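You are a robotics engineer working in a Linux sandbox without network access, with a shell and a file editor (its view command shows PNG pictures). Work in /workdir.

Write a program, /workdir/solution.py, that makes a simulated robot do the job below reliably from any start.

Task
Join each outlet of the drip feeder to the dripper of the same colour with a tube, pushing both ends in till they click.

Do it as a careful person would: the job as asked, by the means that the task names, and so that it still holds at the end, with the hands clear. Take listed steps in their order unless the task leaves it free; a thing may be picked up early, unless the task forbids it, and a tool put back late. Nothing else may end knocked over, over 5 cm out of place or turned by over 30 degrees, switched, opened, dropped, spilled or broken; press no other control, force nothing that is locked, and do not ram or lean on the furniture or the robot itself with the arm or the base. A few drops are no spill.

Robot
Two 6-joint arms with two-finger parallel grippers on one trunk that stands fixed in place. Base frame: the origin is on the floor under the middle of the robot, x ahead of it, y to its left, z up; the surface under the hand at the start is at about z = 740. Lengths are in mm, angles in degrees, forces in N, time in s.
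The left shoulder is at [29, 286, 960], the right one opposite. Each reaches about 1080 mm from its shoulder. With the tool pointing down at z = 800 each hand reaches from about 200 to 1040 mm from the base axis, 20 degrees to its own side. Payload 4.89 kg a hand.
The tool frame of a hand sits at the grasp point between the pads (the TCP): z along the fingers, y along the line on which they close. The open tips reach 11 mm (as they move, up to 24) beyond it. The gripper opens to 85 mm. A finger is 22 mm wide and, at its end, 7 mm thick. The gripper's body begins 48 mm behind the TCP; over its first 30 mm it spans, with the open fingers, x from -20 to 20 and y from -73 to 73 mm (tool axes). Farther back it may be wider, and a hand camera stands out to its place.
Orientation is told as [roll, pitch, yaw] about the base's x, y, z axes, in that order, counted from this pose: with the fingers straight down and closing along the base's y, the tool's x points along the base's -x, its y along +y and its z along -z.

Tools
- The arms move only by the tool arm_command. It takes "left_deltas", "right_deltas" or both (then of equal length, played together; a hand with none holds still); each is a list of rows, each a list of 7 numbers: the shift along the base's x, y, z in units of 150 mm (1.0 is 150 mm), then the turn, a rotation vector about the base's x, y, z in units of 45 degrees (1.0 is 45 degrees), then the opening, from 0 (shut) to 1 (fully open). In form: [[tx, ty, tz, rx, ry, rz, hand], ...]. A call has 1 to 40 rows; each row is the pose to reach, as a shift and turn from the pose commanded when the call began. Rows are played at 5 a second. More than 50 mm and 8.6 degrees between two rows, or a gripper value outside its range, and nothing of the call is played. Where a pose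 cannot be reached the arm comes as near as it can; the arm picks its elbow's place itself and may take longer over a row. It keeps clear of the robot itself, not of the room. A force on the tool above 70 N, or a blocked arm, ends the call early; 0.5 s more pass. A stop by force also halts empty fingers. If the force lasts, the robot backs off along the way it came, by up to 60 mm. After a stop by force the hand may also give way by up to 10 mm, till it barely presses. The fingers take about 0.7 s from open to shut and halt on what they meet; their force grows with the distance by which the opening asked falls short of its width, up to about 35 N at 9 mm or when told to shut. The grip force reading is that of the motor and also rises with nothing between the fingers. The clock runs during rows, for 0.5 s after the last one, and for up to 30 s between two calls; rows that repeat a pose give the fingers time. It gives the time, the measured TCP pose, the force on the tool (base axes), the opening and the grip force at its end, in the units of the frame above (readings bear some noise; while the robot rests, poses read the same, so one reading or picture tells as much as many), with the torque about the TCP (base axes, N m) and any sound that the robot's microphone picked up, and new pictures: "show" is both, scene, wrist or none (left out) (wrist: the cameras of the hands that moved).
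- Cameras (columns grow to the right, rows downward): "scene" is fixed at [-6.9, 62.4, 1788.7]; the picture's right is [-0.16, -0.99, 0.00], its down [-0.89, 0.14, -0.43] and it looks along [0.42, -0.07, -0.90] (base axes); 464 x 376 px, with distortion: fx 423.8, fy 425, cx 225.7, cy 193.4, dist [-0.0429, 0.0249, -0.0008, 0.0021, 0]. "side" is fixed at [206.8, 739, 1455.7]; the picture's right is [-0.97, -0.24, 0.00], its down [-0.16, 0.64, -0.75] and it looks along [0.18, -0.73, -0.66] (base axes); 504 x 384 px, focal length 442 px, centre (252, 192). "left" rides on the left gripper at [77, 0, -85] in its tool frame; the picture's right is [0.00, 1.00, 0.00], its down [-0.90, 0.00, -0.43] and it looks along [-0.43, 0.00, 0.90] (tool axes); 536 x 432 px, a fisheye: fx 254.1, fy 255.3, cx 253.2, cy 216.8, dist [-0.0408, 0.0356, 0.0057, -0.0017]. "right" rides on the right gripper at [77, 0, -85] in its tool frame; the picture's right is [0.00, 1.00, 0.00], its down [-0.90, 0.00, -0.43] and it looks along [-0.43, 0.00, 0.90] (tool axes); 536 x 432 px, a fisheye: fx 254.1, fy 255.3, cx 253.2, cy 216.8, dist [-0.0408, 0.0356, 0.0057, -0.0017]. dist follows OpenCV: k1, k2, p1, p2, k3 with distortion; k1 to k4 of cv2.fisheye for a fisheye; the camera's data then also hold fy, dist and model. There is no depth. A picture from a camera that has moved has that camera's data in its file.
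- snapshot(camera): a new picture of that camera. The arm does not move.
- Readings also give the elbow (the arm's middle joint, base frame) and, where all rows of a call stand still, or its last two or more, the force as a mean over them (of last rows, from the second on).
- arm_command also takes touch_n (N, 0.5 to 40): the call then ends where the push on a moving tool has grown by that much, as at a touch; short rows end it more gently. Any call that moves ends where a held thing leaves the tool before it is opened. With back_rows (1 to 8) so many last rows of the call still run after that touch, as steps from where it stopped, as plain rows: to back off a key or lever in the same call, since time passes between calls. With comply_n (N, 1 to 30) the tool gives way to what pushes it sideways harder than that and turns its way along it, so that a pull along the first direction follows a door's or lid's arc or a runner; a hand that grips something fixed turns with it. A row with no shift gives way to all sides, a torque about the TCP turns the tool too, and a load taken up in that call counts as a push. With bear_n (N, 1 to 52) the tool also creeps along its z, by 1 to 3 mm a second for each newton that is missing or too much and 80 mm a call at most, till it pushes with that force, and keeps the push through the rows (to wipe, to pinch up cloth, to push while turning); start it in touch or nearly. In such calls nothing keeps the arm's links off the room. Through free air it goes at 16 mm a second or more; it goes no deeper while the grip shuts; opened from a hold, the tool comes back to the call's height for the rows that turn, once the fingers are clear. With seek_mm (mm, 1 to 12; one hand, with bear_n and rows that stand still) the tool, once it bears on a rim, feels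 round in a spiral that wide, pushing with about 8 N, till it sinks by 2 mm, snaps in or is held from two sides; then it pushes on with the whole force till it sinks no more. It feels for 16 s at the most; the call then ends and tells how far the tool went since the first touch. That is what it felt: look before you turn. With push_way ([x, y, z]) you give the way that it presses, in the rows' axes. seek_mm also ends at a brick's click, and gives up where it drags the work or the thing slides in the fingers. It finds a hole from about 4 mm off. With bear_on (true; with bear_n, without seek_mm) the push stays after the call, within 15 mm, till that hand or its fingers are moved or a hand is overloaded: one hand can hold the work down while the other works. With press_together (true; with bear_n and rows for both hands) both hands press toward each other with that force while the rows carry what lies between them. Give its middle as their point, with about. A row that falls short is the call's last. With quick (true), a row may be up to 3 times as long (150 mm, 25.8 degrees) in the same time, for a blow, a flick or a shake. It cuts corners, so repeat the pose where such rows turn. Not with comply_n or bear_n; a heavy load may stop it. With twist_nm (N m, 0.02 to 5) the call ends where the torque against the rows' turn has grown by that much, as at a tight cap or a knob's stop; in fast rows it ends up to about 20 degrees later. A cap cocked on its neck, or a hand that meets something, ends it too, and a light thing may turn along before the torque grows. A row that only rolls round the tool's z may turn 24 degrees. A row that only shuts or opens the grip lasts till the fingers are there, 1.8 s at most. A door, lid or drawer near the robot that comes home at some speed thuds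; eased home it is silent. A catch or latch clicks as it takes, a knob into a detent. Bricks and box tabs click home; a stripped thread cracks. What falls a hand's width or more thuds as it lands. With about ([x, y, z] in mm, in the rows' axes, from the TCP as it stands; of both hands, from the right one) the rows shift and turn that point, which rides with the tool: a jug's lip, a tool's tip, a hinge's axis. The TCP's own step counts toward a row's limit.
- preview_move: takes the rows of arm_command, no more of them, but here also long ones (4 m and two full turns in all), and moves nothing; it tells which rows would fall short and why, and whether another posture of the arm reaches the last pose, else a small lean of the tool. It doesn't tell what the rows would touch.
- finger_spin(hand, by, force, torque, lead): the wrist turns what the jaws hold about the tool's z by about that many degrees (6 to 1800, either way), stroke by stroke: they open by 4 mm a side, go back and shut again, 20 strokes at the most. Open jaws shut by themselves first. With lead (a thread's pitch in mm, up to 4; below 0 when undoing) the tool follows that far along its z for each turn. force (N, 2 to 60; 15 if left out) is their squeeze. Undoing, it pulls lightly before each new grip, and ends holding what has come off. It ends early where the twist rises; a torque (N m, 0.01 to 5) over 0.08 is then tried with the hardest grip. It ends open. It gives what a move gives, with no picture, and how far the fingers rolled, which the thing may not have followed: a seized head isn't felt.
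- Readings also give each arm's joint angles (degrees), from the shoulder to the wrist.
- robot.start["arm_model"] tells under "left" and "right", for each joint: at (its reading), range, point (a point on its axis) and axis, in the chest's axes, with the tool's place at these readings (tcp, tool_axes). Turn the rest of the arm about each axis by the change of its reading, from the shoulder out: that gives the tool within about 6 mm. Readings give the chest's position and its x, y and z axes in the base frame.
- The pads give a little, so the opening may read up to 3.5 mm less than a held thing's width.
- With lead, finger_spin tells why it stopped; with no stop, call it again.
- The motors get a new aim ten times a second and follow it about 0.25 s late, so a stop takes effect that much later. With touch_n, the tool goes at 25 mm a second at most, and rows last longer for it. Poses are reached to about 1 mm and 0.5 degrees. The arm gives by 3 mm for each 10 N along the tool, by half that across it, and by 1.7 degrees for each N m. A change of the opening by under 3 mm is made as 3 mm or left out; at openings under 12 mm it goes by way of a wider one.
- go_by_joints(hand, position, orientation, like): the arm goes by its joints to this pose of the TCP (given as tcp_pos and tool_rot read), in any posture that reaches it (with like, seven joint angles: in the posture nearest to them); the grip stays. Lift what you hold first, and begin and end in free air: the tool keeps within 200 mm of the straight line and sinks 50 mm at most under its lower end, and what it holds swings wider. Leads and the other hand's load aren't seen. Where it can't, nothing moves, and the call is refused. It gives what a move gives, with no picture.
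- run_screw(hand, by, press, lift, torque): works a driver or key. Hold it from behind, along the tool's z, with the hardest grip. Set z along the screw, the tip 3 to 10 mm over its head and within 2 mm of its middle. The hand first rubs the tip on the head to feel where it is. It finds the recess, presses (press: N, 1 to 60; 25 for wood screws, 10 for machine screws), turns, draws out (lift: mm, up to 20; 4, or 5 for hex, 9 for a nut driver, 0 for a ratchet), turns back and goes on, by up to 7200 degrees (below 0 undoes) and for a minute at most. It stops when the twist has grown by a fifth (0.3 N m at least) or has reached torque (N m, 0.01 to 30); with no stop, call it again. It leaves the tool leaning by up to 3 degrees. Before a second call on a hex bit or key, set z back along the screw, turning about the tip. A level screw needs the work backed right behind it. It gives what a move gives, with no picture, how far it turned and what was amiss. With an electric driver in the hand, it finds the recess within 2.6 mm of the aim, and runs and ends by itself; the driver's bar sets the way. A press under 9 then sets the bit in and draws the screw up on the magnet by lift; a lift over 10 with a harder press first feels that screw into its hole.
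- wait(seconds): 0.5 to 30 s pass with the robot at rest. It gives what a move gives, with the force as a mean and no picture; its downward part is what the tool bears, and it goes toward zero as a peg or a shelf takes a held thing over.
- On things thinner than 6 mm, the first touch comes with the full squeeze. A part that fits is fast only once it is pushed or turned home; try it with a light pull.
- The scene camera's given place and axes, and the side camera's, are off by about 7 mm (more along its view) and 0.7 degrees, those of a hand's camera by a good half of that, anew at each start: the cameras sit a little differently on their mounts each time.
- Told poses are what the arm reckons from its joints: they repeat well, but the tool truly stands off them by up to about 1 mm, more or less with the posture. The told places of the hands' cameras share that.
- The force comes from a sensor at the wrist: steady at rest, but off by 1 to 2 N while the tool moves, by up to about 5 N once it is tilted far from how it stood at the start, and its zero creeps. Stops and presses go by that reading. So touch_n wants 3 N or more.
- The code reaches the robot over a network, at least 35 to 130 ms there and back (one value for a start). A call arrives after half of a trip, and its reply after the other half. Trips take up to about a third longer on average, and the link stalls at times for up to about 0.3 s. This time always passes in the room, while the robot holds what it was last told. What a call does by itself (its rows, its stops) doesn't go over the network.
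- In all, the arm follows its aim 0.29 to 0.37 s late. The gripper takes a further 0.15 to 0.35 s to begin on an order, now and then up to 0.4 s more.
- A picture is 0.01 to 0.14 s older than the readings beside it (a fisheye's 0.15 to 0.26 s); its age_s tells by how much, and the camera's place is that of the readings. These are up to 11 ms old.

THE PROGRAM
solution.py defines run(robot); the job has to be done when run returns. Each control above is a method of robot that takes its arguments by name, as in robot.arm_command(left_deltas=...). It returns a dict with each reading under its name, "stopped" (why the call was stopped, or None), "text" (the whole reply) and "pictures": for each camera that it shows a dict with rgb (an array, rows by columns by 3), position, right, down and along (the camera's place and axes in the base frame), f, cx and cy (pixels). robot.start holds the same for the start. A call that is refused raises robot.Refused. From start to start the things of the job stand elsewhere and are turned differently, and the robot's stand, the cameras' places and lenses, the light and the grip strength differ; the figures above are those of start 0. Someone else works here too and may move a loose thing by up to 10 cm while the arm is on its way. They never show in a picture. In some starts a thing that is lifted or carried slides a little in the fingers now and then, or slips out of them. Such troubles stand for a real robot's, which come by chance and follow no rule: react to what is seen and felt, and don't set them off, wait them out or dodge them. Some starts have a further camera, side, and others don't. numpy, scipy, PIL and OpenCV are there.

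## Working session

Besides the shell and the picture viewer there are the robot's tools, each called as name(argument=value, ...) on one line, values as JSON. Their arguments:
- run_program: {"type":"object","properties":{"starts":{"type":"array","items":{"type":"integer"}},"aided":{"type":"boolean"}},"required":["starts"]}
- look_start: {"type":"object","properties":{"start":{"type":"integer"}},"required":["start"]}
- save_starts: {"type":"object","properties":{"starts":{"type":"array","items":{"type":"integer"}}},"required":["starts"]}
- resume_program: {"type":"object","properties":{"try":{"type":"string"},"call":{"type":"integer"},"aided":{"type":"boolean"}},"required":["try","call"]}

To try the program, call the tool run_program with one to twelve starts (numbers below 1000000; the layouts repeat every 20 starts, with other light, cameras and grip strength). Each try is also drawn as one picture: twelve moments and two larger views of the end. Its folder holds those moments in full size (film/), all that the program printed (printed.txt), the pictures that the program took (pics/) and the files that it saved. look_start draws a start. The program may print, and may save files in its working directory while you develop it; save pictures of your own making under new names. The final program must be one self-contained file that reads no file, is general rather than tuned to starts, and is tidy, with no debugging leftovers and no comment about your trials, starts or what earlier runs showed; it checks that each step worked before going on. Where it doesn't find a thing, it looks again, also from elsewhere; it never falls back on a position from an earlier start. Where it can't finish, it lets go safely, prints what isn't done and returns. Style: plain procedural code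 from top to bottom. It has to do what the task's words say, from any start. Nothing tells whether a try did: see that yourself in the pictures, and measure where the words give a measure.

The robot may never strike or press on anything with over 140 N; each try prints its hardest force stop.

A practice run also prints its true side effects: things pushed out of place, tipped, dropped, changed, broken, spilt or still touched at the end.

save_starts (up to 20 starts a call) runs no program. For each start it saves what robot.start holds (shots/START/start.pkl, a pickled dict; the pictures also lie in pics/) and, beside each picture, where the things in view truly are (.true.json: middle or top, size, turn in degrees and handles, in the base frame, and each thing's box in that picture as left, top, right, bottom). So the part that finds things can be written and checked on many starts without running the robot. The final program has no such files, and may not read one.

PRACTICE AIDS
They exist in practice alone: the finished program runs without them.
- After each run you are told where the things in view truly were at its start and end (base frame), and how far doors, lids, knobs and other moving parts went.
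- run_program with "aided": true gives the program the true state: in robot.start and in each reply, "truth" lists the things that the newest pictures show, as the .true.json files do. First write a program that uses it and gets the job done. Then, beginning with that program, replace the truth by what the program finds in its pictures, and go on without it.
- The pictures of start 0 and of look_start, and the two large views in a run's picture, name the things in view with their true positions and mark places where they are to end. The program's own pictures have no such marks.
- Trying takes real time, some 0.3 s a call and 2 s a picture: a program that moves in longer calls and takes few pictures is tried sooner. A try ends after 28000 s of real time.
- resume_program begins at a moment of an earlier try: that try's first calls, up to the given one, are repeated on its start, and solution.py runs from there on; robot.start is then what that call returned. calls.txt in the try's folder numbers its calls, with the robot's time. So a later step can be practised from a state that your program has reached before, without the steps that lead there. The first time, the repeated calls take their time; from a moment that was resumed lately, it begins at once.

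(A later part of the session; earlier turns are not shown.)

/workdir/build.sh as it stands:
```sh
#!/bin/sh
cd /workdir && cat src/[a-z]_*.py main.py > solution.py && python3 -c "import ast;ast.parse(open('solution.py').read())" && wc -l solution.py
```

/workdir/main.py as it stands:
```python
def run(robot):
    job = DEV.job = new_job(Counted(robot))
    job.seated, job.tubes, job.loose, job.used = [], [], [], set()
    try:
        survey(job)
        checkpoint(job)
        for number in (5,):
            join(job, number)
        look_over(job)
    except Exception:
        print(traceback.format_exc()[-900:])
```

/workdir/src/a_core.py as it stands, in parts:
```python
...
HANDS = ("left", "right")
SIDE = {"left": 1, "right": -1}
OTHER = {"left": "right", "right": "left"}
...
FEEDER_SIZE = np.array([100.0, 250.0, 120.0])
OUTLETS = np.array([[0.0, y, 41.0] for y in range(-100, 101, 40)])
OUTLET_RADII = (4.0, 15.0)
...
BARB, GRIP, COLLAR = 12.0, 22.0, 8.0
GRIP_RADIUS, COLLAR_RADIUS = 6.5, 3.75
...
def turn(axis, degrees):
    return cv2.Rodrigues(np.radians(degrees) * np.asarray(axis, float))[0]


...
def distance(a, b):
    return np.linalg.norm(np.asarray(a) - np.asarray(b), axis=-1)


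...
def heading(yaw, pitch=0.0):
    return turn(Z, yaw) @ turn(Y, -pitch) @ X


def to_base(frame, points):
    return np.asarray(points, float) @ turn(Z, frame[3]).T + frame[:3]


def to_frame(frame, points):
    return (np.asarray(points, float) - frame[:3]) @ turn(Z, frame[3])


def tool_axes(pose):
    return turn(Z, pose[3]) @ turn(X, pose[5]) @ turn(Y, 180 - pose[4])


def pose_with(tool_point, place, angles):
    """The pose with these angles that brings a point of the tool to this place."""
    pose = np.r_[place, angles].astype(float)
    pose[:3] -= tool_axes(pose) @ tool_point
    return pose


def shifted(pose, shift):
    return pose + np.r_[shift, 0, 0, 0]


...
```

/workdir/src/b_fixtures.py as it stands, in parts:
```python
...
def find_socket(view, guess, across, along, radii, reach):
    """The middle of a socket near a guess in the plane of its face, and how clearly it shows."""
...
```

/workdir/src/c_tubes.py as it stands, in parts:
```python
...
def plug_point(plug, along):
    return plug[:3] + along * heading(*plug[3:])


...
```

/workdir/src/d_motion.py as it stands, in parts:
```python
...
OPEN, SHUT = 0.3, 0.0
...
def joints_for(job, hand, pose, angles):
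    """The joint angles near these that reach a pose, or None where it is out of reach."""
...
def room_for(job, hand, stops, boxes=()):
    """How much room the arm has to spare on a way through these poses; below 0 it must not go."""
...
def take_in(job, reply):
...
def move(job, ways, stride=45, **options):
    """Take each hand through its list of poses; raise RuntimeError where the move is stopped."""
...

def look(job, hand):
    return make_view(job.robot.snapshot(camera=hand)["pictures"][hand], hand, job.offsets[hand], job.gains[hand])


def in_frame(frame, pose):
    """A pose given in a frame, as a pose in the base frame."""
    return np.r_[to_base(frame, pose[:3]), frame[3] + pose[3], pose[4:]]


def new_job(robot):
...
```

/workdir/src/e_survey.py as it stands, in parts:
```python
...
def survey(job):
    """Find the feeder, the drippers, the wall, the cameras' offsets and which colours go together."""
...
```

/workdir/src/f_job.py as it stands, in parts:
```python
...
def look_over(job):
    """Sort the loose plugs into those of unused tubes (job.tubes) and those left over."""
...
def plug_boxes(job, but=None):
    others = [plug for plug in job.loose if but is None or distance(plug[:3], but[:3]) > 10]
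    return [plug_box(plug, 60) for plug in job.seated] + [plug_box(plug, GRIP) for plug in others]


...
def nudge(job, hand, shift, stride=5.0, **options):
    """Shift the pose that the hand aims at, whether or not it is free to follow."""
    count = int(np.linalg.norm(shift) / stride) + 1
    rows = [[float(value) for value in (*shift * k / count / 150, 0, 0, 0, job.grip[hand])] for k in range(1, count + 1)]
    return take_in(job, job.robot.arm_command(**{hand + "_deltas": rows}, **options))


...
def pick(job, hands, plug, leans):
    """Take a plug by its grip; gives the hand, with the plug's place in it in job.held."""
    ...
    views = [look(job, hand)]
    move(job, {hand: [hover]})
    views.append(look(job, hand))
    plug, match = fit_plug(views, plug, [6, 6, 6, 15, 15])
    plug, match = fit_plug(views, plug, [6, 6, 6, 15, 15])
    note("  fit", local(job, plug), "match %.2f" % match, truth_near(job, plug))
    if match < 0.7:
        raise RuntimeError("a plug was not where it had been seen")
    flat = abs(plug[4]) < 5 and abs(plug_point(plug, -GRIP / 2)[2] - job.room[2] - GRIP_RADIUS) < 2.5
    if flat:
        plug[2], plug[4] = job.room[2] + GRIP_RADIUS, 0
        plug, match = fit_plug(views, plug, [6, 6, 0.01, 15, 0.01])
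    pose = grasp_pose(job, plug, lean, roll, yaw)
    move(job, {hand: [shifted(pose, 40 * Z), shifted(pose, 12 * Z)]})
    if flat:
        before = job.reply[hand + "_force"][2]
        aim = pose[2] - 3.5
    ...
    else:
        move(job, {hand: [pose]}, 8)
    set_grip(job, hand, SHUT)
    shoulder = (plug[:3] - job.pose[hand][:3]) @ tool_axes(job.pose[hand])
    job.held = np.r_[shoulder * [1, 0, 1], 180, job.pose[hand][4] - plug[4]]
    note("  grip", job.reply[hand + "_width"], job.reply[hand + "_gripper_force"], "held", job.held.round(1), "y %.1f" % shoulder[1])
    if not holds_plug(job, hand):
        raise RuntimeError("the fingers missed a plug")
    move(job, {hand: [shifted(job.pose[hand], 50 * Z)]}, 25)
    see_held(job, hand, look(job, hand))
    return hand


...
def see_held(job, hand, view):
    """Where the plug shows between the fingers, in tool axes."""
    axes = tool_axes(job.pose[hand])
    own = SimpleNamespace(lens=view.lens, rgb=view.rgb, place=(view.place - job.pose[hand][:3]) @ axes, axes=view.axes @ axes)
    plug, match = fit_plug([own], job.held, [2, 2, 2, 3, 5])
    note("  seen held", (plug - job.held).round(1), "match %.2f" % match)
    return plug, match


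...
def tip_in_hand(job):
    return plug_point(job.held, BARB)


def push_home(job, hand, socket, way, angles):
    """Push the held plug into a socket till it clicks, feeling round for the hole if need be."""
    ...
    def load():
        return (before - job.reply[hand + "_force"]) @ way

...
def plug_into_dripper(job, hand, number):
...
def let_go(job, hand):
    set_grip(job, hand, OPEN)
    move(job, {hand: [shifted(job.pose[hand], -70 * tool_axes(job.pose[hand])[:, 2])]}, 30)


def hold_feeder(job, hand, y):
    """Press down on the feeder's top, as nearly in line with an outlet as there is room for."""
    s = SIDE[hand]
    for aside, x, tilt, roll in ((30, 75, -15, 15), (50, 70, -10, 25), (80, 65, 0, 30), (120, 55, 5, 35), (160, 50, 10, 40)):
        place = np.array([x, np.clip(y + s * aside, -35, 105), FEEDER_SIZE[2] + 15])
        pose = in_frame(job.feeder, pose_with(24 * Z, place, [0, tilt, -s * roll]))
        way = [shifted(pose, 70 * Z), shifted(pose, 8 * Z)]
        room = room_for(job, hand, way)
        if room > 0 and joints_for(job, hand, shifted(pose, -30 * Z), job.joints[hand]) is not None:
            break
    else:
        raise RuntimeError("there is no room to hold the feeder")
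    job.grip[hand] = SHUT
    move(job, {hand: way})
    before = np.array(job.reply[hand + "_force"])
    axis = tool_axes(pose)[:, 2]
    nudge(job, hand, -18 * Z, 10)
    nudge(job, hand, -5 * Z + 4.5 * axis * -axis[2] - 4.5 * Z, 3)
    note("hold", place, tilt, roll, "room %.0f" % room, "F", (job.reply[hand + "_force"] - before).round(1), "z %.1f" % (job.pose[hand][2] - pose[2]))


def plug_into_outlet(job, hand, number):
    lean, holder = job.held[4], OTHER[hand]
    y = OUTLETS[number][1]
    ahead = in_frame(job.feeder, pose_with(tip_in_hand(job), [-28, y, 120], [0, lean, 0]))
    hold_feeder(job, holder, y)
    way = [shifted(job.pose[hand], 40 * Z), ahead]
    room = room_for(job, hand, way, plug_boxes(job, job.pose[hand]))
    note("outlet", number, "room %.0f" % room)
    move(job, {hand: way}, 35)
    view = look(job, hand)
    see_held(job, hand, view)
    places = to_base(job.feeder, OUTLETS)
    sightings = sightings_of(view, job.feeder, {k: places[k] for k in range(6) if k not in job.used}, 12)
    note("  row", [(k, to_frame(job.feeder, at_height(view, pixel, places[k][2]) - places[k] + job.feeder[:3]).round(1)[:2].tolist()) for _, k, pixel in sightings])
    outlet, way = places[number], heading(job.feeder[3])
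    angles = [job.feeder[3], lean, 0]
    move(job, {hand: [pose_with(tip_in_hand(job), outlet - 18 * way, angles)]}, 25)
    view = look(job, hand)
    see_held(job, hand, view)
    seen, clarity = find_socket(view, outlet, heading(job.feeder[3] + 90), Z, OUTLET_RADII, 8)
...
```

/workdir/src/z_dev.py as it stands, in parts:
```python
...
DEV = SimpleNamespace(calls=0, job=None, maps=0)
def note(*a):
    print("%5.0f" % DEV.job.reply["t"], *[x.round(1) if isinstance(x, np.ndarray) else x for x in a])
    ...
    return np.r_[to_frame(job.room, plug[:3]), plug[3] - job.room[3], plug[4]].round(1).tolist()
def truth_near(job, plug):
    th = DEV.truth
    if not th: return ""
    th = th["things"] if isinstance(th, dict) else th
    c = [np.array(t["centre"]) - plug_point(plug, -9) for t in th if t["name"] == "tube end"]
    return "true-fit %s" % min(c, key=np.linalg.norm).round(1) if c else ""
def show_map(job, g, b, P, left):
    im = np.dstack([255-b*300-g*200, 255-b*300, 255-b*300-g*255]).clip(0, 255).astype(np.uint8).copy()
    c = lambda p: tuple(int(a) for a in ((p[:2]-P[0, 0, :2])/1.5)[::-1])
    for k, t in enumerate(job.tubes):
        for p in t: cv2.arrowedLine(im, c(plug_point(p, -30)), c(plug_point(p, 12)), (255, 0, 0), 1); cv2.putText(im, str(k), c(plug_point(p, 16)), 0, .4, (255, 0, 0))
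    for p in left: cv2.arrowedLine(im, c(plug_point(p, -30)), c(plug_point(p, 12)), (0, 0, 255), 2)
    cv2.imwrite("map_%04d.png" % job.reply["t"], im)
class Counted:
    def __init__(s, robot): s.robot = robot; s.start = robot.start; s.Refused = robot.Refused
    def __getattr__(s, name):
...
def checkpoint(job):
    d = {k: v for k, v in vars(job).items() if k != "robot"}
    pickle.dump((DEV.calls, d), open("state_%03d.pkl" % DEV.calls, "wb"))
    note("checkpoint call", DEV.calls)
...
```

```bash
cd /workdir && grep -l seek_mm runs/*/solution.py; for r in 005_start0 006_start0 006_start7 007_start0; do echo == $r; tail -25 runs/$r/printed.txt | cut -c1-260; done
```

```text
runs/003_start0/solution.py
runs/004_start0/solution.py
runs/004_start20/solution.py
== 005_start0
go left [580.7 205.  853.5] 1 -> [580.7, 204.5, 853.1] [0.4, 60.0, 60.3] F [1.1, -3.1, 14.0] w 12.9 35.0 None t 34.1 [('heard', 'snap')] real 3.7
go left [580.7 205.  851.5] 1 -> [580.4, 204.7, 853.0] [-0.7, 60.0, 59.5] F [0.0, -4.3, 21.0] w 12.9 35.0 None t 35.0 [] real 3.6
go left [580.7 205.  849.5] 1 -> [580.6, 204.5, 852.7] [0.6, 60.4, 60.4] F [-3.4, -4.4, 30.6] w 12.9 34.7 None t 36.0 [] real 4.1
go left [580.7 205.  847.5] 1 -> [580.8, 204.9, 851.5] [0.0, 60.7, 60.1] F [-5.9, -7.2, 44.8] w 12.9 35.2 None t 37.0 [] real 4.0
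go left [580.7 205.  845.5] 1 -> [580.8, 205.0, 851.4] [-0.6, 60.8, 59.6] F [-9.4, -7.8, 64.5] w 12.9 35.3 None t 38.0 [] real 4.2
t: 38.0
left_tcp_pos: [580.8, 205.0, 851.4]
left_tool_rot: [-0.6, 60.8, 59.6]
left_force: [-9.4, -7.8, 64.5]
left_moment: [-0.66, 0.49, 0.03]
left_width: 12.9
left_gripper_force: 35.3
left_joint angles: [-9.5, 36.5, 0.0, 94.8, 82.6, 47.4, 30.5]
left_elbow: [310.0, 454.9, 1302.1]
right_tcp_pos: [433.0, 6.9, 860.3]
right_tool_rot: [0.0, -19.9, 19.9]
right_force: [-0.2, 1.4, 0.9]
right_moment: [-0.18, 0.02, -0.07]
right_width: 12.9
right_gripper_force: 34.4
right_joint angles: [37.7, 19.2, 0.0, 122.2, 160.4, 95.9, 16.9]
right_elbow: [167.0, -329.0, 1361.0]
left joints allow a turn about the tool's z of: [200.0, -140.0]
chest position: [-1.2, -0.5, 959.9]
chest axes: [[1.0, 0.0, 0.0014], [0.0, 1.0, 0.0006], [-0.0014, -0.0006, 1.0]]
== 006_start0
   RES 33.9 [-90  -4   1] yaw 77 tilt 90
   RES 33.9 [ 3 -6  4] yaw 89 tilt 66
go left [434.3 341.4 801.4] 10 -> [434.7, 340.8, 802.0] [0.0, -24.9, 91.2] F [-2.3, -1.2, 0.6] w 12.9 35.1 None t 36.8 [('the right forearm leant on something, up to 7 N', ''), ('stops so far', 1)] real 8.1
go left [434.3 341.4 778.4] 1 -> [434.2, 341.1, 778.1] [-0.1, -24.9, 91.2] F [-1.9, -1.0, 1.1] w 12.9 34.7 None t 37.7 [('the right forearm leant on something, up to 7 N', ''), ('stops so far', 1)] real 3.2
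go left [434.3 341.4 778.4] 1 -> [434.2, 341.4, 778.4] [0.2, -25.2, 91.1] F [-1.8, -1.2, 0.7] w 25.7 0.1 None t 39.4 [('the right forearm leant on something, up to 5 N', ''), ('stops so far', 1)] real 2.9
go left [434.3 341.4 906.4] 4 -> [434.2, 342.1, 906.2] [-0.2, -25.0, 91.0] F [-1.9, -0.3, 0.0] w 25.7 0.0 None t 41.0 [('the right forearm leant on something, up to 9 N', ''), ('stops so far', 1)] real 2.5
near [352.  67. 755.] [353.  47. 755.]
go left [352.  67. 900.] 8 -> [351.8, 66.7, 899.9] [0.2, -25.2, 91.3] F [-1.3, -0.2, 0.7] w 25.7 0.0 None t 43.3 [('the right forearm leant on something, up to 6 N', ''), ('stops so far', 1)] real 2.7
go left [352.3  54.4 836.4] 2 -> [352.5, 54.6, 837.2] [0.1, -24.9, 91.4] F [-1.4, -0.1, 2.0] w 25.7 0.1 None t 44.5 [('the right forearm leant on something, up to 6 N', ''), ('stops so far', 1)] real 1.3
go left [352.3  54.4 776.4] 2 -> [352.0, 54.2, 776.7] [0.0, -24.8, 90.9] F [-2.0, -1.3, 0.8] w 25.7 0.2 None t 45.7 [('the right forearm leant on something, up to 7 N', ''), ('stops so far', 1)] real 2.4
go left [352.3  54.4 776.4] 1 -> [352.8, 54.7, 776.2] [-0.1, -25.2, 91.4] F [-2.1, -0.4, 1.5] w 12.9 34.9 None t 47.3 [('the right forearm leant on something, up to 6 N', ''), ('stops so far', 1)] real 5.3
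   RES trial -190 91 (-70, 20, 70) 50 105
go left [352.3  54.4 801.4] 2 -> [351.5, 54.5, 800.6] [-0.1, -25.2, 91.4] F [-1.6, -0.9, 0.0] w 12.9 34.6 None t 48.5 [('the right forearm leant on something, up to 7 N', ''), ('stops so far', 1)] real 2.9
go left [282.3  74.4 846.4] 7 -> [283.2, 74.5, 846.5] [0.0, 25.1, 105.9] F [2.6, 0.5, -1.0] w 12.9 34.6 None t 50.7 [('the right forearm leant on something, up to 11 N', ''), ('stops so far', 1)] real 8.6
   RES 50.7 [5 4 2] yaw 71 tilt 82
   RES 50.7 [44  0  0] yaw 92 tilt 90
   RES 50.7 [88  1  0] yaw 92 tilt 90
go left [282.3  74.4 846.4] 13 -> [281.8, 73.7, 846.3] [-0.4, 25.3, 106.2] F [3.3, 1.3, -1.2] w 12.9 35.2 None t 54.1 [('the right forearm leant on something, up to 6 N', ''), ('stops so far', 1)] real 8.7
   RES 54.1 [5 4 1] yaw 71 tilt 84
   RES 54.1 [44  0  0] yaw 92 tilt 90
   RES 54.1 [88  1  0] yaw 92 tilt 90
go left [352.3  54.4 801.4] 7 -> [352.5, 55.0, 801.7] [0.4, -25.1, 91.2] F [-2.6, -0.2, 1.4] w 12.9 35.1 None t 56.4 [('the right forearm leant on something, up to 6 N', ''), ('stops so far', 1)] real 4.5
go left [352.3  54.4 778.4] 1 -> [352.4, 54.3, 778.5] [-0.2, -24.9, 91.4] F [-1.2, 0.0, 1.4] w 12.9 34.5 None t 57.4 [('the right forearm leant on something, up to 6 N', ''), ('stops so far', 1)] real 3.2
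go left [352.3  54.4 778.4] 1 -> [352.3, 54.5, 778.4] [-0.2, -24.9, 91.4] F [-1.1, -0.1, 1.3] w 25.7 0.1 None t 59.1 [('the right forearm leant on something, up to 5 N', ''), ('stops so far', 1)] real 3.0
go left [352.3  54.4 906.4] 4 -> [351.6, 54.4, 906.6] [0.1, -25.3, 90.9] F [-1.6, -0.7, 0.0] w 25.7 0.0 None t 60.6 [('the right forearm leant on something, up to 8 N', ''), ('stops so far', 1)] real 2.2
== 006_start7
   RES 36.6 [-85   2   1] yaw 89 tilt 90
   RES 36.6 [  4 -13   1] yaw 89 tilt 90
go left [466.6 324.4 801.4] 8 -> [466.7, 324.9, 801.8] [0.1, -24.7, 88.2] F [-0.1, -0.5, 1.0] w 12.8 36.4 None t 39.0 [('stops so far', 1)] real 5.2
go left [466.6 324.4 778.4] 1 -> [465.7, 324.3, 778.8] [0.1, -25.2, 88.2] F [0.8, -0.3, 0.7] w 12.8 36.8 None t 39.8 [('stops so far', 1)] real 2.5
go left [466.6 324.4 778.4] 1 -> [466.7, 324.2, 777.9] [0.1, -25.2, 88.2] F [0.3, 0.3, 0.8] w 25.6 0.0 None t 41.3 [('stops so far', 1)] real 3.3
go left [466.6 324.4 906.4] 4 -> [466.6, 324.6, 906.4] [-0.2, -24.6, 88.2] F [0.4, -0.4, 0.8] w 25.6 0.1 None t 42.9 [('stops so far', 1)] real 1.8
near [370.  55. 755.] [369.  35. 755.]
go left [370.  55. 900.] 8 -> [370.2, 54.5, 900.3] [0.0, -25.3, 88.0] F [0.6, 0.0, 0.4] w 25.6 0.1 None t 45.3 [('stops so far', 1)] real 3.4
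go left [369.6  42.4 836.4] 2 -> [369.7, 43.0, 835.6] [-0.1, -25.1, 88.1] F [1.0, 0.2, 0.9] w 25.6 0.1 None t 46.4 [('stops so far', 1)] real 1.2
go left [369.6  42.4 776.4] 2 -> [369.2, 42.4, 777.1] [0.1, -24.7, 88.1] F [0.6, -0.2, 0.8] w 25.6 0.0 None t 47.4 [('stops so far', 1)] real 1.2
go left [369.6  42.4 776.4] 1 -> [370.3, 42.5, 777.0] [0.1, -25.2, 88.6] F [0.2, -0.1, 1.1] w 12.8 37.1 None t 48.9 [('stops so far', 1)] real 4.4
   RES trial -190 91 (-60, -60, 130) 80 120
go left [369.6  42.4 801.4] 2 -> [368.9, 42.1, 801.0] [-0.1, -25.0, 88.1] F [1.2, -0.3, -0.1] w 12.8 37.0 None t 49.9 [('stops so far', 1)] real 3.0
go left [309.6 -17.6 906.4] 12 -> [309.3, -17.2, 906.2] [0.0, 55.2, 118.1] F [1.0, 0.4, -1.2] w 12.8 36.2 None t 53.0 [('stops so far', 1)] real 9.3
   RES 53.0 [  6 -16   4] yaw 98 tilt 69
   RES 53.0 [44  1  0] yaw 89 tilt 90
   RES 53.0 [88  0  0] yaw 89 tilt 90
go left [309.6 -17.6 906.4] 13 -> [310.1, -18.4, 906.2] [-0.1, 55.1, 118.0] F [1.4, 0.4, -2.1] w 12.8 36.5 None t 56.3 [('stops so far', 1)] real 10.0
   RES 56.3 [  6 -26   3] yaw 98 tilt 69
   RES 56.3 [44  1  0] yaw 89 tilt 90
   RES 56.3 [88  0  0] yaw 89 tilt 90
go left [369.6  42.4 801.4] 12 -> [369.8, 42.1, 802.2] [-0.2, -25.2, 88.1] F [0.4, -0.3, 1.2] w 12.8 37.5 None t 59.4 [('stops so far', 1)] real 9.3
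go left [369.6  42.4 778.4] 1 -> [369.6, 43.2, 778.1] [-0.2, -25.1, 88.2] F [0.8, -0.3, 0.8] w 12.8 36.9 None t 60.3 [('stops so far', 1)] real 3.1
go left [369.6  42.4 778.4] 1 -> [369.6, 41.9, 778.0] [0.4, -25.1, 88.4] F [0.5, -0.4, 0.6] w 25.6 0.1 None t 61.7 [('stops so far', 1)] real 2.6
go left [369.6  42.4 906.4] 4 -> [369.9, 42.6, 907.2] [-0.3, -24.9, 88.2] F [1.0, 0.1, -0.2] w 25.6 0.1 None t 63.2 [('stops so far', 1)] real 2.3
== 007_start0
(0, 0) pos 0.1 0.2 -6.0 F -3.0 -0.4 9.7 None None 12.9
(0, 1.5) pos 0.6 0.5 -5.2 F -0.1 -2.2 8.9 None None 12.9
(0, -1.5) pos 0.5 -0.7 -5.4 F 1.8 4.4 7.5 None None 13.3
(0, 3) pos 1.3 3.1 -1.0 F 0.5 2.9 26.7 None None 12.9
(0, -3) pos 1.7 -2.6 -1.4 F 0.5 1.3 21.2 None None 12.9
(1.5, 0) pos 1.1 -0.2 -6.0 F -1.4 -1.3 6.5 None None 12.9
(-1.5, 0) pos -0.4 0.2 -6.0 F 1.9 -1.5 6.3 None None 12.9
(3, 0) pos 4.0 -0.3 -1.1 F -0.6 1.4 23.4 None None 12.9
(-3, 0) pos -2.1 -0.1 -6.6 F -0.8 0.9 5.3 None None 12.9
(0, 4.5) pos 0.5 4.0 -1.3 F -0.5 -0.4 24.1 None None 12.9
```

```bash
cd /workdir && for r in 003_start0 004_start0 004_start20; do echo == $r; grep -n "seek_mm" runs/$r/solution.py | cut -c1-250; grep -n -i -E "seek|felt|sank|spiral|went" runs/$r/printed.txt | cut -c1-420 | head -8; done
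```

```text
== 003_start0
48:    r=a.go('left', [500,79,811], R, hold=2, bear_n=25, seek_mm=4, push_way=[1,0.0227,0], show='both'); print(r['text'])
31:go left [500  79 811] 3 -> [577.1, 90.8, 811.1] [4.3, -11.9, -3.4] F [-8.8, 0.1, -1.4] w 13.3 35.0 None t 26.8 ['left_mean force', 'right_mean force', "left joints allow a turn about the tool's z of", 'the left tool went since the first touch'] real 44.5
52:the left tool went since the first touch: [65.7, 11.7, -0.1]
== 004_start0
46:        r=a.go('left', [549.5, 267.5, 865], R, hold=2, bear_n=25, seek_mm=4, push_way=[0,0,-1], show='both'); print(r['text'])
9:go left [549.5 267.5 865. ] 3 -> [547.8, 268.0, 858.2] [-0.1, -74.7, 0.0] F [1.5, -4.7, -1.5] w 12.9 35.0 stopped in row 3 (left hand): the arm was blocked (forearm on something outside); the commanded pose is now the measured one t 26.6 [('left hand out of reach, approached as far as the arm can', 'row 3 (row 3: joint 4 at its end (1 is at the shoulder); short by 0.0 mm and 0.0 degrees)'), ('the left tool went sin
31:the left tool went since the first touch: [-1.1, 0.8, 4.6]
== 004_start20
46:        r=a.go('left', [549.5, 267.5, 865], R, hold=2, bear_n=25, seek_mm=4, push_way=[0,0,-1], show='both'); print(r['text'])
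9:go left [549.5 267.5 865. ] 3 -> [546.8, 268.5, 857.3] [-0.5, -74.6, 0.7] F [1.3, -1.6, 0.4] w 12.8 27.7 stopped in row 3 (left hand): the arm was blocked (forearm on something outside); the commanded pose is now the measured one t 24.2 [('left hand out of reach, approached as far as the arm can', 'row 3 (row 3: joint 4 at its end (1 is at the shoulder); short by 0.0 mm and 0.0 degrees)'), ('the left tool went sinc
31:the left tool went since the first touch: [-2.3, 0.7, 4.2]
```

```bash
cd /workdir && python3 - <<'E'
import re
p='src/d_motion.py'; s=open(p).read()
s=s.replace('''def look(job, hand):
    return''','''def look(job, hand):
    """A picture from a hand's camera, taken once the arm has come to rest."""
    take_in(job, job.robot.wait(seconds=0.5))
    return''')
open(p,'w').write(s)

p='src/f_job.py'; s=open(p).read()
a=s.index('def hold_feeder'); 
s=s[:a]+'''def hold_feeder(job, hand, y):
    """Press down on the feeder's top, as nearly in line with an outlet as there is room for."""
    s = SIDE[hand]
    for aside, x, tilt, roll in ((20, 75, -15, 15), (40, 75, -15, 20), (60, 70, -10, 25), (90, 65, 0, 30), (120, 55, 5, 35), (160, 50, 10, 40)):
        place = np.array([x, np.clip(y + s * aside, -35, 105), FEEDER_SIZE[2]])
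        pose = in_frame(job.feeder, pose_with(24 * Z, place + 5 * Z, [0, tilt, -s * roll]))
        way = [shifted(pose, 80 * Z), shifted(pose, 20 * Z)]
        room = room_for(job, hand, way)
        note("  hold?", place, tilt, roll, "room %.0f" % room)
        if room > 5 and joints_for(job, hand, shifted(pose, -12 * Z), job.joints[hand]) is not None:
            break
    else:
        raise RuntimeError("there is no room to hold the feeder")
    job.grip[hand] = SHUT
    move(job, {hand: way})
    before = np.array(job.reply[hand + "_force"])
    nudge(job, hand, -30 * Z, 5, touch_n=6)
    note("  hold touch F", (job.reply[hand + "_force"] - before).round(1), "z %.1f" % (job.pose[hand][2] - pose[2]), job.reply["stopped"])
    axis = tool_axes(pose)[:, 2]
    nudge(job, hand, -4 * Z + 4 * axis * -axis[2], 3)
    note("  hold F", (job.reply[hand + "_force"] - before).round(1), "z %.1f" % (job.pose[hand][2] - pose[2]))


def plug_into_outlet(job, hand, number):
    lean, holder = job.held[4], OTHER[hand]
    y = OUTLETS[number][1]
    boxes = plug_boxes(job, job.pose[hand])
    ahead = in_frame(job.feeder, pose_with(tip_in_hand(job), [-20, y, OUTLETS[number][2]], [0, lean, 0]))
    for height in (10, 40, 80, 120):
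        for back in (15, 50):
            via = shifted(ahead, height * Z - back * heading(job.feeder[3]))
            way = [np.r_[job.pose[hand][:2], via[2], job.pose[hand][3:]], via, ahead]
            room = room_for(job, hand, way, boxes)
            if room > 2:
                break
        if room > 2:
            break
    note("outlet", number, height, back, "room %.0f" % room)
    move(job, {hand: way}, 30)
    places = to_base(job.feeder, OUTLETS)
    outlet, way = places[number], heading(job.feeder[3])
    angles = [job.feeder[3], lean, 0]
    for k in range(2):
        view = look(job, hand)
        see_held(job, hand, view)
        seen, clarity = find_socket(view, outlet, heading(job.feeder[3] + 90), Z, OUTLET_RADII, 8)
        note("  socket", ((seen - outlet) @ turn(Z, angles[0])).round(1), "clarity %.2f" % clarity)
        if k == 0:
            hold_feeder(job, holder, y)
    checkpoint(job)
    if not push_home(job, hand, outlet, way, angles):
        raise RuntimeError("a plug did not go into its outlet")
    see_held(job, hand, look(job, hand))
    job.seated.append(np.r_[outlet - 2 * way, job.feeder[3], 0])
    job.used.add(number)
    let_go(job, hand)
    nudge(job, holder, 60 * Z, 20)


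# ---------------------------------------------------------------- the job

def join(job, number, x, y):
    look_over(job)
    plug = min(job.loose, key=lambda plug: distance(to_frame(job.room, plug[:3])[:2], [x, y]))
    hand = pick(job, ["left", "right"] if y > 0 else ["right"], plug, [15, 25, 8])
    plug_into_outlet(job, hand, job.outlet_for[number])
    checkpoint(job)
    finish(job, number)


def finish(job, number):
    hand = HANDS[number // 3]
    left = look_over(job)
    pick(job, [hand], left[0], [32, 36, 28])
    plug_into_dripper(job, hand, number)
    checkpoint(job)


'''
s=s.replace('''    move(job, {hand: [shifted(job.pose[hand], 50 * Z)]}, 25)
    see_held''','''    move(job, {hand: [shifted(job.pose[hand], 35 * Z)]}, 25)
    see_held''')
s=s.replace('''    note("  seen held", (plug - job.held).round(1), "match %.2f" % match)''','''    note("  seen held", (plug - job.held).round(1), "match %.2f" % match, truth_held(job, hand))''')
s=s.replace("flat = abs(plug[4]) < 5 and abs(plug_point(plug, -GRIP / 2)[2] - job.room[2] - GRIP_RADIUS) < 2.5","flat = abs(plug[4]) < 8 and abs(plug_point(plug, -GRIP / 2)[2] - job.room[2] - GRIP_RADIUS) < 3.5")
open(p,'w').write(s)

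p='src/z_dev.py'; s=open(p).read()
a=s.index('def truth_near'); b=s.index('def show_map')
s=s[:a]+'''def truth_near(job, plug):
    th = DEV.truth
    if not th: return ""
    th = th["things"] if isinstance(th, dict) else th
    c = [t for t in th if t["name"] == "tube end"]
    if not c: return ""
    t = min(c, key=lambda t: distance(t["centre"], plug_point(plug, -9)))
    a = heading(*plug[3:]); s = heading(plug[3] + 90)
    d = (np.array(t["centre"]) - plug_point(plug, -9)) @ np.c_[a, s, np.cross(a, s)]
    if np.linalg.norm(d) > 20: return "(no truth)"
    return "true(along,side,up) %s %s" % (d.round(1), {k: v for k, v in t.items() if k not in ("name", "centre", "size", "box", "boxes")})
def truth_held(job, hand):
    p = job.pose[hand]
    return truth_near(job, np.r_[p[:3] + tool_axes(p) @ job.held[:3], p[3], p[4] - job.held[4]])
'''+s[b:]
open(p,'w').write(s)
open('main.py','w').write('''def run(robot):
    job = DEV.job = new_job(Counted(robot))
    job.seated, job.tubes, job.loose, job.used = [], [], [], set()
    try:
        survey(job)
        checkpoint(job)
        join(job, 2, -58, 100)
        look_over(job)
    except Exception:
        print(traceback.format_exc()[-600:])
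''')
E
./build.sh; python3 -c "
import json;t=json.load(open('shots/0/pics/000_left.true.json'));print(str(t)[:700])"
```

```text
1066 solution.py
{'time_s': 0.0, 'things': [{'name': 'drip tube', 'centre': [371.0, 228.0, 752.0], 'corners': [[346.0, 332.0, 755.0], [354.0, 140.0, 751.0], [387.0, 137.0, 751.0], [390.0, 333.0, 755.0]], 'top_z': 755.0, 'box': [226, 35, 358, 78]}, {'name': 'tube end', 'centre': [346.0, 352.0, 755.0], 'size': [13.0, 13.0, 42.0], 'yaw': 42.0, 'tilt': 90, 'foot_top_z': [749.0, 762.0], 'box': [350, 42, 376, 54]}, {'name': 'tube end', 'centre': [390.0, 353.0, 755.0], 'size': [13.0, 13.0, 42.0], 'yaw': 33.0, 'tilt': 90, 'foot_top_z': [749.0, 762.0], 'box': [352, 67, 376, 78]}, {'name': 'drip tube', 'centre': [377.0, -57.0, 752.0], 'corners': [[353.0, 47.0, 755.0], [360.0, -145.0, 751.0], [394.0, -147.0, 751.0], [3
```

run_program(starts=[0,2], aided=true)

```text
start 0: the program ran to its end; ended at 160 s after 114 calls; force stops 0; side effects: none; picture: runs/009_start0/film.png
truly, at the start (base frame, mm): drip tube middle [371.0, 228.0, 752.0]; tube end middle [346.0, 352.0, 755.0], turned 42.0 degrees; tube end middle [390.0, 353.0, 755.0], turned 33.0 degrees; drip tube middle [377.0, -57.0, 752.0]; tube end middle [352.0, 67.0, 755.0], turned 42.0 degrees; tube end middle [396.0, 68.0, 755.0], turned 33.0 degrees; drip tube middle [384.0, -342.0, 752.0]; tube end middle [359.0, -218.0, 755.0], turned 42.0 degrees; tube end middle [403.0, -217.0, 755.0], turned 33.0 degrees; drip tube middle [459.0, 230.0, 752.0]; tube end middle [434.0, 354.0, 755.0], turned 42.0 degrees; tube end middle [478.0, 355.0, 755.0], turned 33.0 degrees; drip tube middle [465.0, -55.0, 752.0]; tube end middle [440.0, 69.0, 755.0], turned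 42.0 degrees; tube end middle [484.0, 70.0, 755.0], turned 33.0 degrees; drip tube middle [472.0, -340.0, 752.0]
truly, at the end (base frame, mm): drip tube middle [371.0, 228.0, 752.0]; tube end middle [346.0, 352.0, 755.0], turned 42.0 degrees; tube end middle [390.0, 353.0, 755.0], turned 33.0 degrees; drip tube middle [376.0, -57.0, 752.0]; tube end middle [353.0, 67.0, 755.0], turned 147.0 degrees; tube end middle [396.0, 68.0, 756.0], turned 147.0 degrees; drip tube middle [384.0, -342.0, 752.0]; tube end middle [359.0, -218.0, 755.0], turned 42.0 degrees; tube end middle [403.0, -217.0, 755.0], turned 33.0 degrees; drip tube middle [459.0, 230.0, 752.0]; tube end middle [434.0, 354.0, 755.0], turned 42.0 degrees; tube end middle [478.0, 355.0, 755.0], turned 33.0 degrees; drip tube middle [505.0, 175.0, 838.0]; tube end middle [566.0, 345.0, 839.0], turned -93.0 degrees; tube end middle [535.0, 0.0, 791.0], turned 91.0 degrees; drip tube middle [472.0, -340.0, 752.0]
n held [-0.2  1.3  0.6 -1.3  5.3] match 0.91 true(along,side,up) [-0.4  0.4  0.1] {'yaw': 92.0, 'tilt': 90, 'foot_top_z': [784.0, 800.0]}
   92   socket [-0.   0.9  0. ] clarity 0.28
   92   hold? [ 75.   0. 120.] -15 15 room 17
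   97   hold touch F [-0.8  1.2  2.2] z -1.1 stopped in row 7 (right hand): the force on the tool changed by as much as was asked; the commanded pose now lies on the row's line, as far along as the tool got
   98   hold F [-2.1 -0.4 15.6] z -1.4
   99   seen held [-0.2  1.2  0.6 -1.   6.3] match 0.88 true(along,side,up) [-0.3  0.3 -0.1] {'yaw': 92.0, 'tilt': 90, 'foot_top_z': [784.0, 800.0]}
   99   socket [-0.   0.9  0. ] clarity 0.23
   99 checkpoint call 69
  103   probe 0 0 depth 3.7 over -0.4 side -0.5 F 5.3 0.9 -1.0 None None
  105   push 13 depth 7.8 over -0.7 side -0.4 F 13.2 2.5 1.2 None None
  106   push 16 depth 12.1 over -0.5 side -0.5 F 10.8 2.0 -0.7 snap None
  107   eased depth 12.2 over -0.5 side -0.5 F 0.1 -1.3 -1.1 None None
  108   seen held [-0.2  0.2  2.1  0.4  7.9] match 0.43 true(along,side,up) [-0.5  0.5  0.3] {'yaw': 90.0, 'tilt': 90, 'foot_top_z': [783.0, 799.0]}
  113 checkpoint call 80
  117 over 11 plugs [np.float64(1.96), np.float64(1.96), np.float64(1.94), np.float64(1.94), np.float64(1.94)] left [[-101.3, 88.6, 6.5, 81.0, 0.0]]
  117 pick [-101.3, 88.6, 6.5, 81.0, 0.0] ('left', 28, 0, np.float64(82.5))
  128   fit [-100.0, 90.3, 3.6, 79.2, -6.8] match 0.88 true(along,side,up) [-1.2 -0.1  1. ] {'yaw': -6.0, 'tilt': 90, 'foot_top_z': [749.0, 762.0]}
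  131   touch [ 0.2 -0.1 -1.9  0.2  0.2  0. ] F 4.4
  133   grip 12.9 35.1 held [-10.5  -0.   29.2 180.   28.1] y -0.0
  136   seen held [-1.1  1.   1.6 -0.9  6.6] match 0.74 true(along,side,up) [-0.2  0.8 -0.1] {'yaw': -4.0, 'tilt': 90, 'foot_top_z': [783.0, 797.0]}
  136 dripper 2 [85, np.float64(-61.89991251896568), 0] room 9 height 163
  143   seen held [ 2.6  0.3  7.8  0.8 24.9] match 0.69 true(along,side,up) [-0.8  0.6  0.4] {'yaw': -93.0, 'tilt': 1, 'foot_top_z': [865.0, 908.0]}
  143   socket [ 0.9  0.8 -0. ] clarity 0.67
  147   probe 0 0 depth 4.4 over 0.1 side -0.6 F 5.4 -1.1 0.3 None None
  149   push 13 depth 8.5 over -0.6 side -0.8 F 18.4 -2.0 1.6 None None
  150   push 16 depth 12.5 over -0.8 side -0.6 F 12.7 -2.4 -0.1 snap None
  151   eased depth 12.4 over -0.8 side -0.6 F -1.1 -2.7 -1.6 None None
  154 checkpoint call 109
  160 over 10 plugs [np.float64(1.96), np.float64(1.95), np.float64(1.94), np.float64(1.94), np.float64(1.93)] left []

start 2: the program ran to its end; ended at 156 s after 111 calls; force stops 0; side effects: none; picture: runs/009_start2/film.png
truly, at the start (base frame, mm): drip tube middle [467.0, 89.0, 752.0]; tube end middle [450.0, 214.0, 755.0], turned 38.0 degrees; tube end middle [494.0, 213.0, 755.0], turned 30.0 degrees; drip tube middle [455.0, -196.0, 752.0]; tube end middle [439.0, -70.0, 755.0], turned 38.0 degrees; tube end middle [483.0, -72.0, 755.0], turned 30.0 degrees; drip tube middle [444.0, -481.0, 752.0]; tube end middle [427.0, -355.0, 755.0], turned 38.0 degrees; tube end middle [471.0, -357.0, 755.0], turned 30.0 degrees; drip tube middle [555.0, 85.0, 752.0]; tube end middle [538.0, 211.0, 755.0], turned 38.0 degrees; tube end middle [582.0, 209.0, 755.0], turned 30.0 degrees; drip tube middle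 [543.0, -199.0, 752.0]; tube end middle [527.0, -74.0, 755.0], turned 38.0 degrees; tube end middle [571.0, -76.0, 755.0], turned 30.0 degrees; drip tube middle [532.0, -484.0, 752.0]
truly, at the end (base frame, mm): drip tube middle [467.0, 89.0, 752.0]; tube end middle [450.0, 214.0, 755.0], turned 38.0 degrees; tube end middle [494.0, 213.0, 755.0], turned 30.0 degrees; drip tube middle [454.0, -196.0, 752.0]; tube end middle [439.0, -70.0, 755.0], turned 145.0 degrees; tube end middle [483.0, -72.0, 756.0], turned 138.0 degrees; drip tube middle [444.0, -481.0, 752.0]; tube end middle [427.0, -355.0, 755.0], turned 38.0 degrees; tube end middle [471.0, -357.0, 755.0], turned 30.0 degrees; drip tube middle [555.0, 85.0, 752.0]; tube end middle [538.0, 211.0, 755.0], turned 38.0 degrees; tube end middle [582.0, 209.0, 755.0], turned 30.0 degrees; drip tube middle [598.0, 29.0, 837.0]; tube end middle [669.0, 194.0, 839.0], turned -91.0 degrees; tube end middle [617.0, -148.0, 791.0], turned 87.0 degrees; drip tube middle [532.0, -484.0, 752.0]
 16
   86   seen held [-0.3  0.3  0.2 -0.7  3.8] match 0.87 true(along,side,up) [-0.   0.3 -0. ] {'yaw': 88.0, 'tilt': 90, 'foot_top_z': [784.0, 799.0]}
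   86   socket [0.  0.2 0.2] clarity 0.25
   86   hold? [ 75.   0. 120.] -15 15 room 17
   91   hold touch F [ 0.7 -0.6  1.1] z -2.2 stopped in row 7 (right hand): the force on the tool changed by as much as was asked; the commanded pose now lies on the row's line, as far along as the tool got
   92   hold F [-1.3 -3.9 15.3] z -2.5
   94   seen held [-0.1  0.2 -0.1 -0.8  4.3] match 0.87 true(along,side,up) [-0.7  0.2 -0.4] {'yaw': 87.0, 'tilt': 90, 'foot_top_z': [784.0, 799.0]}
   94   socket [0.  0.2 0.2] clarity 0.26
   94 checkpoint call 66
   97   probe 0 0 depth 4.0 over -0.4 side -0.1 F 5.7 1.5 -0.5 None None
   99   push 13 depth 8.3 over -0.3 side -0.2 F 13.4 2.2 -1.2 None None
  100   push 16 depth 12.4 over -0.4 side -0.2 F 10.3 3.0 0.2 snap None
  101   eased depth 12.5 over -0.3 side -0.0 F -0.3 -0.9 -0.6 None None
  102   seen held [ 0.4  0.1  3.1 -0.1  7.7] match 0.37 true(along,side,up) [-0.1 -0.2  0.5] {'yaw': 84.0, 'tilt': 91, 'foot_top_z': [783.0, 799.0]}
  106 checkpoint call 77
  112 over 11 plugs [np.float64(1.95), np.float64(1.95), np.float64(1.93), np.float64(1.88), np.float64(1.87)] left [[-99.5, 89.6, 6.5, 77.1, 0.0]]
  112 pick [-99.5, 89.6, 6.5, 77.1, 0.0] ('left', 32, 0, np.float64(75.0))
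  123   fit [-99.9, 91.8, 4.1, 79.5, -4.2] match 0.88 true(along,side,up) [-1.8  0.1  1.4] {'yaw': -9.0, 'tilt': 90, 'foot_top_z': [749.0, 762.0]}
  126   touch [ 0.6 -0.  -1.6 -0.   0.4 -0.1] F 5.1
  129   grip 12.7 41.9 held [ -9.6   0.   29.8 180.   32.3] y 0.6
  131   seen held [0.9 0.4 0.  0.  5.7] match 0.82 true(along,side,up) [-0.3  0.1  0.5] {'yaw': -8.0, 'tilt': 90, 'foot_top_z': [784.0, 797.0]}
  131 dripper 2 [85, np.float64(-57.699943289087564), 0] room 10 height 163
  138   seen held [ 2.9 -0.5  7.2  1.  21.2] match 0.80 true(along,side,up) [-0.5 -0.1  0.4] {'yaw': -91.0, 'tilt': 1, 'foot_top_z': [866.0, 908.0]}
  138   socket [ 0.4 -0.1 -0. ] clarity 0.69
  142   probe 0 0 depth 3.8 over -0.1 side -0.0 F 3.8 -1.2 1.9 None None
  144   push 13 depth 8.2 over -0.6 side 0.2 F 12.2 -0.6 2.9 None None
  145   push 16 depth 12.9 over -0.3 side -0.1 F 9.0 -1.4 1.8 snap None
  146   eased depth 12.8 over -0.3 side -0.1 F -2.7 0.2 -0.1 None None
  148 checkpoint call 106
  155 over 10 plugs [np.float64(1.96), np.float64(1.95), np.float64(1.93), np.float64(1.89), np.float64(1.87)] left []
```

```bash
cd /workdir && head -13 runs/009_start0/printed.txt | cut -c1-230;  head -13 runs/009_start2/printed.txt | cut -c1-230
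```

```text
   56 survey 18 miss 0.01 [549.3 -16.9 746.    1.4] {'left': array([-0.3,  0.7,  1.1, -0. ,  0.1,  0.4]), 'right': array([ 0.3, -0.7, -1. ,  0. ,  0. , -0.1])}
   56 survey 45 miss 0.16 [544.9 -19.7 750.1   1.5] {'left': array([-3.4,  1.4, -5.4, -0.1,  0.2,  0.3]), 'right': array([-1.7, -2.1, -7.5, -0.7, -0.2, -0.3])}
   56 survey 45 miss 0.15 [544.9 -19.7 750.1   1.5] {'left': array([-3.5,  1.4, -5.4, -0.1,  0.2,  0.3]), 'right': array([-1.7, -2.1, -7.6, -0.7, -0.2, -0.3])}
   56 drippers [[30.8, 205.4, 80.2], [31.1, 285.2, 80.3], [31.4, 365.1, 80.2], [28.7, -205.3, 80.8], [28.8, -285.4, 80.5], [28.7, -365.5, 80.6]] [4 5 3 1 0 2] wall -556.0820028887307
   56 checkpoint call 43
   67 over 12 plugs [np.float64(0.96), np.float64(0.96), np.float64(0.95), np.float64(0.95), np.float64(0.94), np.float64(0.94)] left []
   67 pick [-57.4, 99.6, 6.5, 88.5, 0.0] ('left', 15, -10, np.float64(90.0))
   78   fit [-57.7, 101.3, 3.3, 88.3, -7.5] match 0.89 true(along,side,up) [-1.1  0.6  0.2] {'yaw': 33.0, 'tilt': 90, 'foot_top_z': [749.0, 762.0]}
   82   touch [-0.4  0.3 -2.1 -0.   0.1 -0. ] F 3.4
   84   grip 12.9 35.2 held [-11.5   0.   27.8 180.   15.1] y 0.1
   86   seen held [-1.3  1.1  1.2 -1.3  8.3] match 0.88 true(along,side,up) [-0.4  0.7  0.2] {'yaw': 171.0, 'tilt': 90, 'foot_top_z': [783.0, 797.0]}
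   86 outlet 3 10 15 room 17
   92   seen held [-0.2  1.3  0.6 -1.3  5.3] match 0.91 true(along,side,up) [-0.4  0.4  0.1] {'yaw': 92.0, 'tilt': 90, 'foot_top_z': [784.0, 800.0]}
   52 survey 15 miss 0.02 [ 621.5 -170.1  752.9   -2.4] {'left': array([-1.4,  0.3, -3.6,  0. , -0.1,  0. ]), 'right': array([ 1.4, -0.4,  3.8, -0. ,  0. , -0.1])}
   52 survey 40 miss 0.12 [ 624.9 -169.   749.8   -2.1] {'left': array([-0.5,  2.2,  0.3,  0.7,  0. , -0.1]), 'right': array([ 3.6, -1.7,  8.4, -0.2, -0.2, -0.3])}
   52 survey 41 miss 0.10 [ 625.  -169.   749.7   -2.1] {'left': array([-0.6,  2.1,  0.3,  0.7,  0. , -0.1]), 'right': array([ 3.5, -1.8,  8.4, -0.2, -0.2, -0.3])}
   52 drippers [[30.7, 205.3, 80.4], [30.9, 285.2, 80.4], [31.0, 365.1, 80.5], [29.6, -205.3, 80.4], [29.6, -285.4, 80.3], [29.5, -365.2, 80.4]] [4 5 3 1 0 2] wall -571.8939248371023
   52 checkpoint call 40
   62 over 12 plugs [np.float64(0.96), np.float64(0.96), np.float64(0.94), np.float64(0.92), np.float64(0.88), np.float64(0.88)] left []
   62 pick [-59.2, 100.4, 6.5, 92.1, 0.0] ('left', 15, -10, np.float64(90.0))
   73   fit [-57.6, 101.0, 4.6, 88.1, -6.4] match 0.92 true(along,side,up) [-1.  -0.6 -0.5] {'yaw': 30.0, 'tilt': 90, 'foot_top_z': [749.0, 762.0]}
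   76   touch [ 0.2  0.1 -1.9 -0.1  0.1  0.1] F 5.1
   79   grip 12.7 42.2 held [-12.2   0.   27.5 180.   15.1] y 0.7
   81   seen held [-0.  -0.  -0.3  0.1  8.1] match 0.87 true(along,side,up) [-0.6 -0.4  0.3] {'yaw': 47.0, 'tilt': 90, 'foot_top_z': [783.0, 796.0]}
   81 outlet 3 10 15 room 16
   86   seen held [-0.3  0.3  0.2 -0.7  3.8] match 0.87 true(along,side,up) [-0.   0.3 -0. ] {'yaw': 88.0, 'tilt': 90, 'foot_top_z': [784.0, 799.0]}
```

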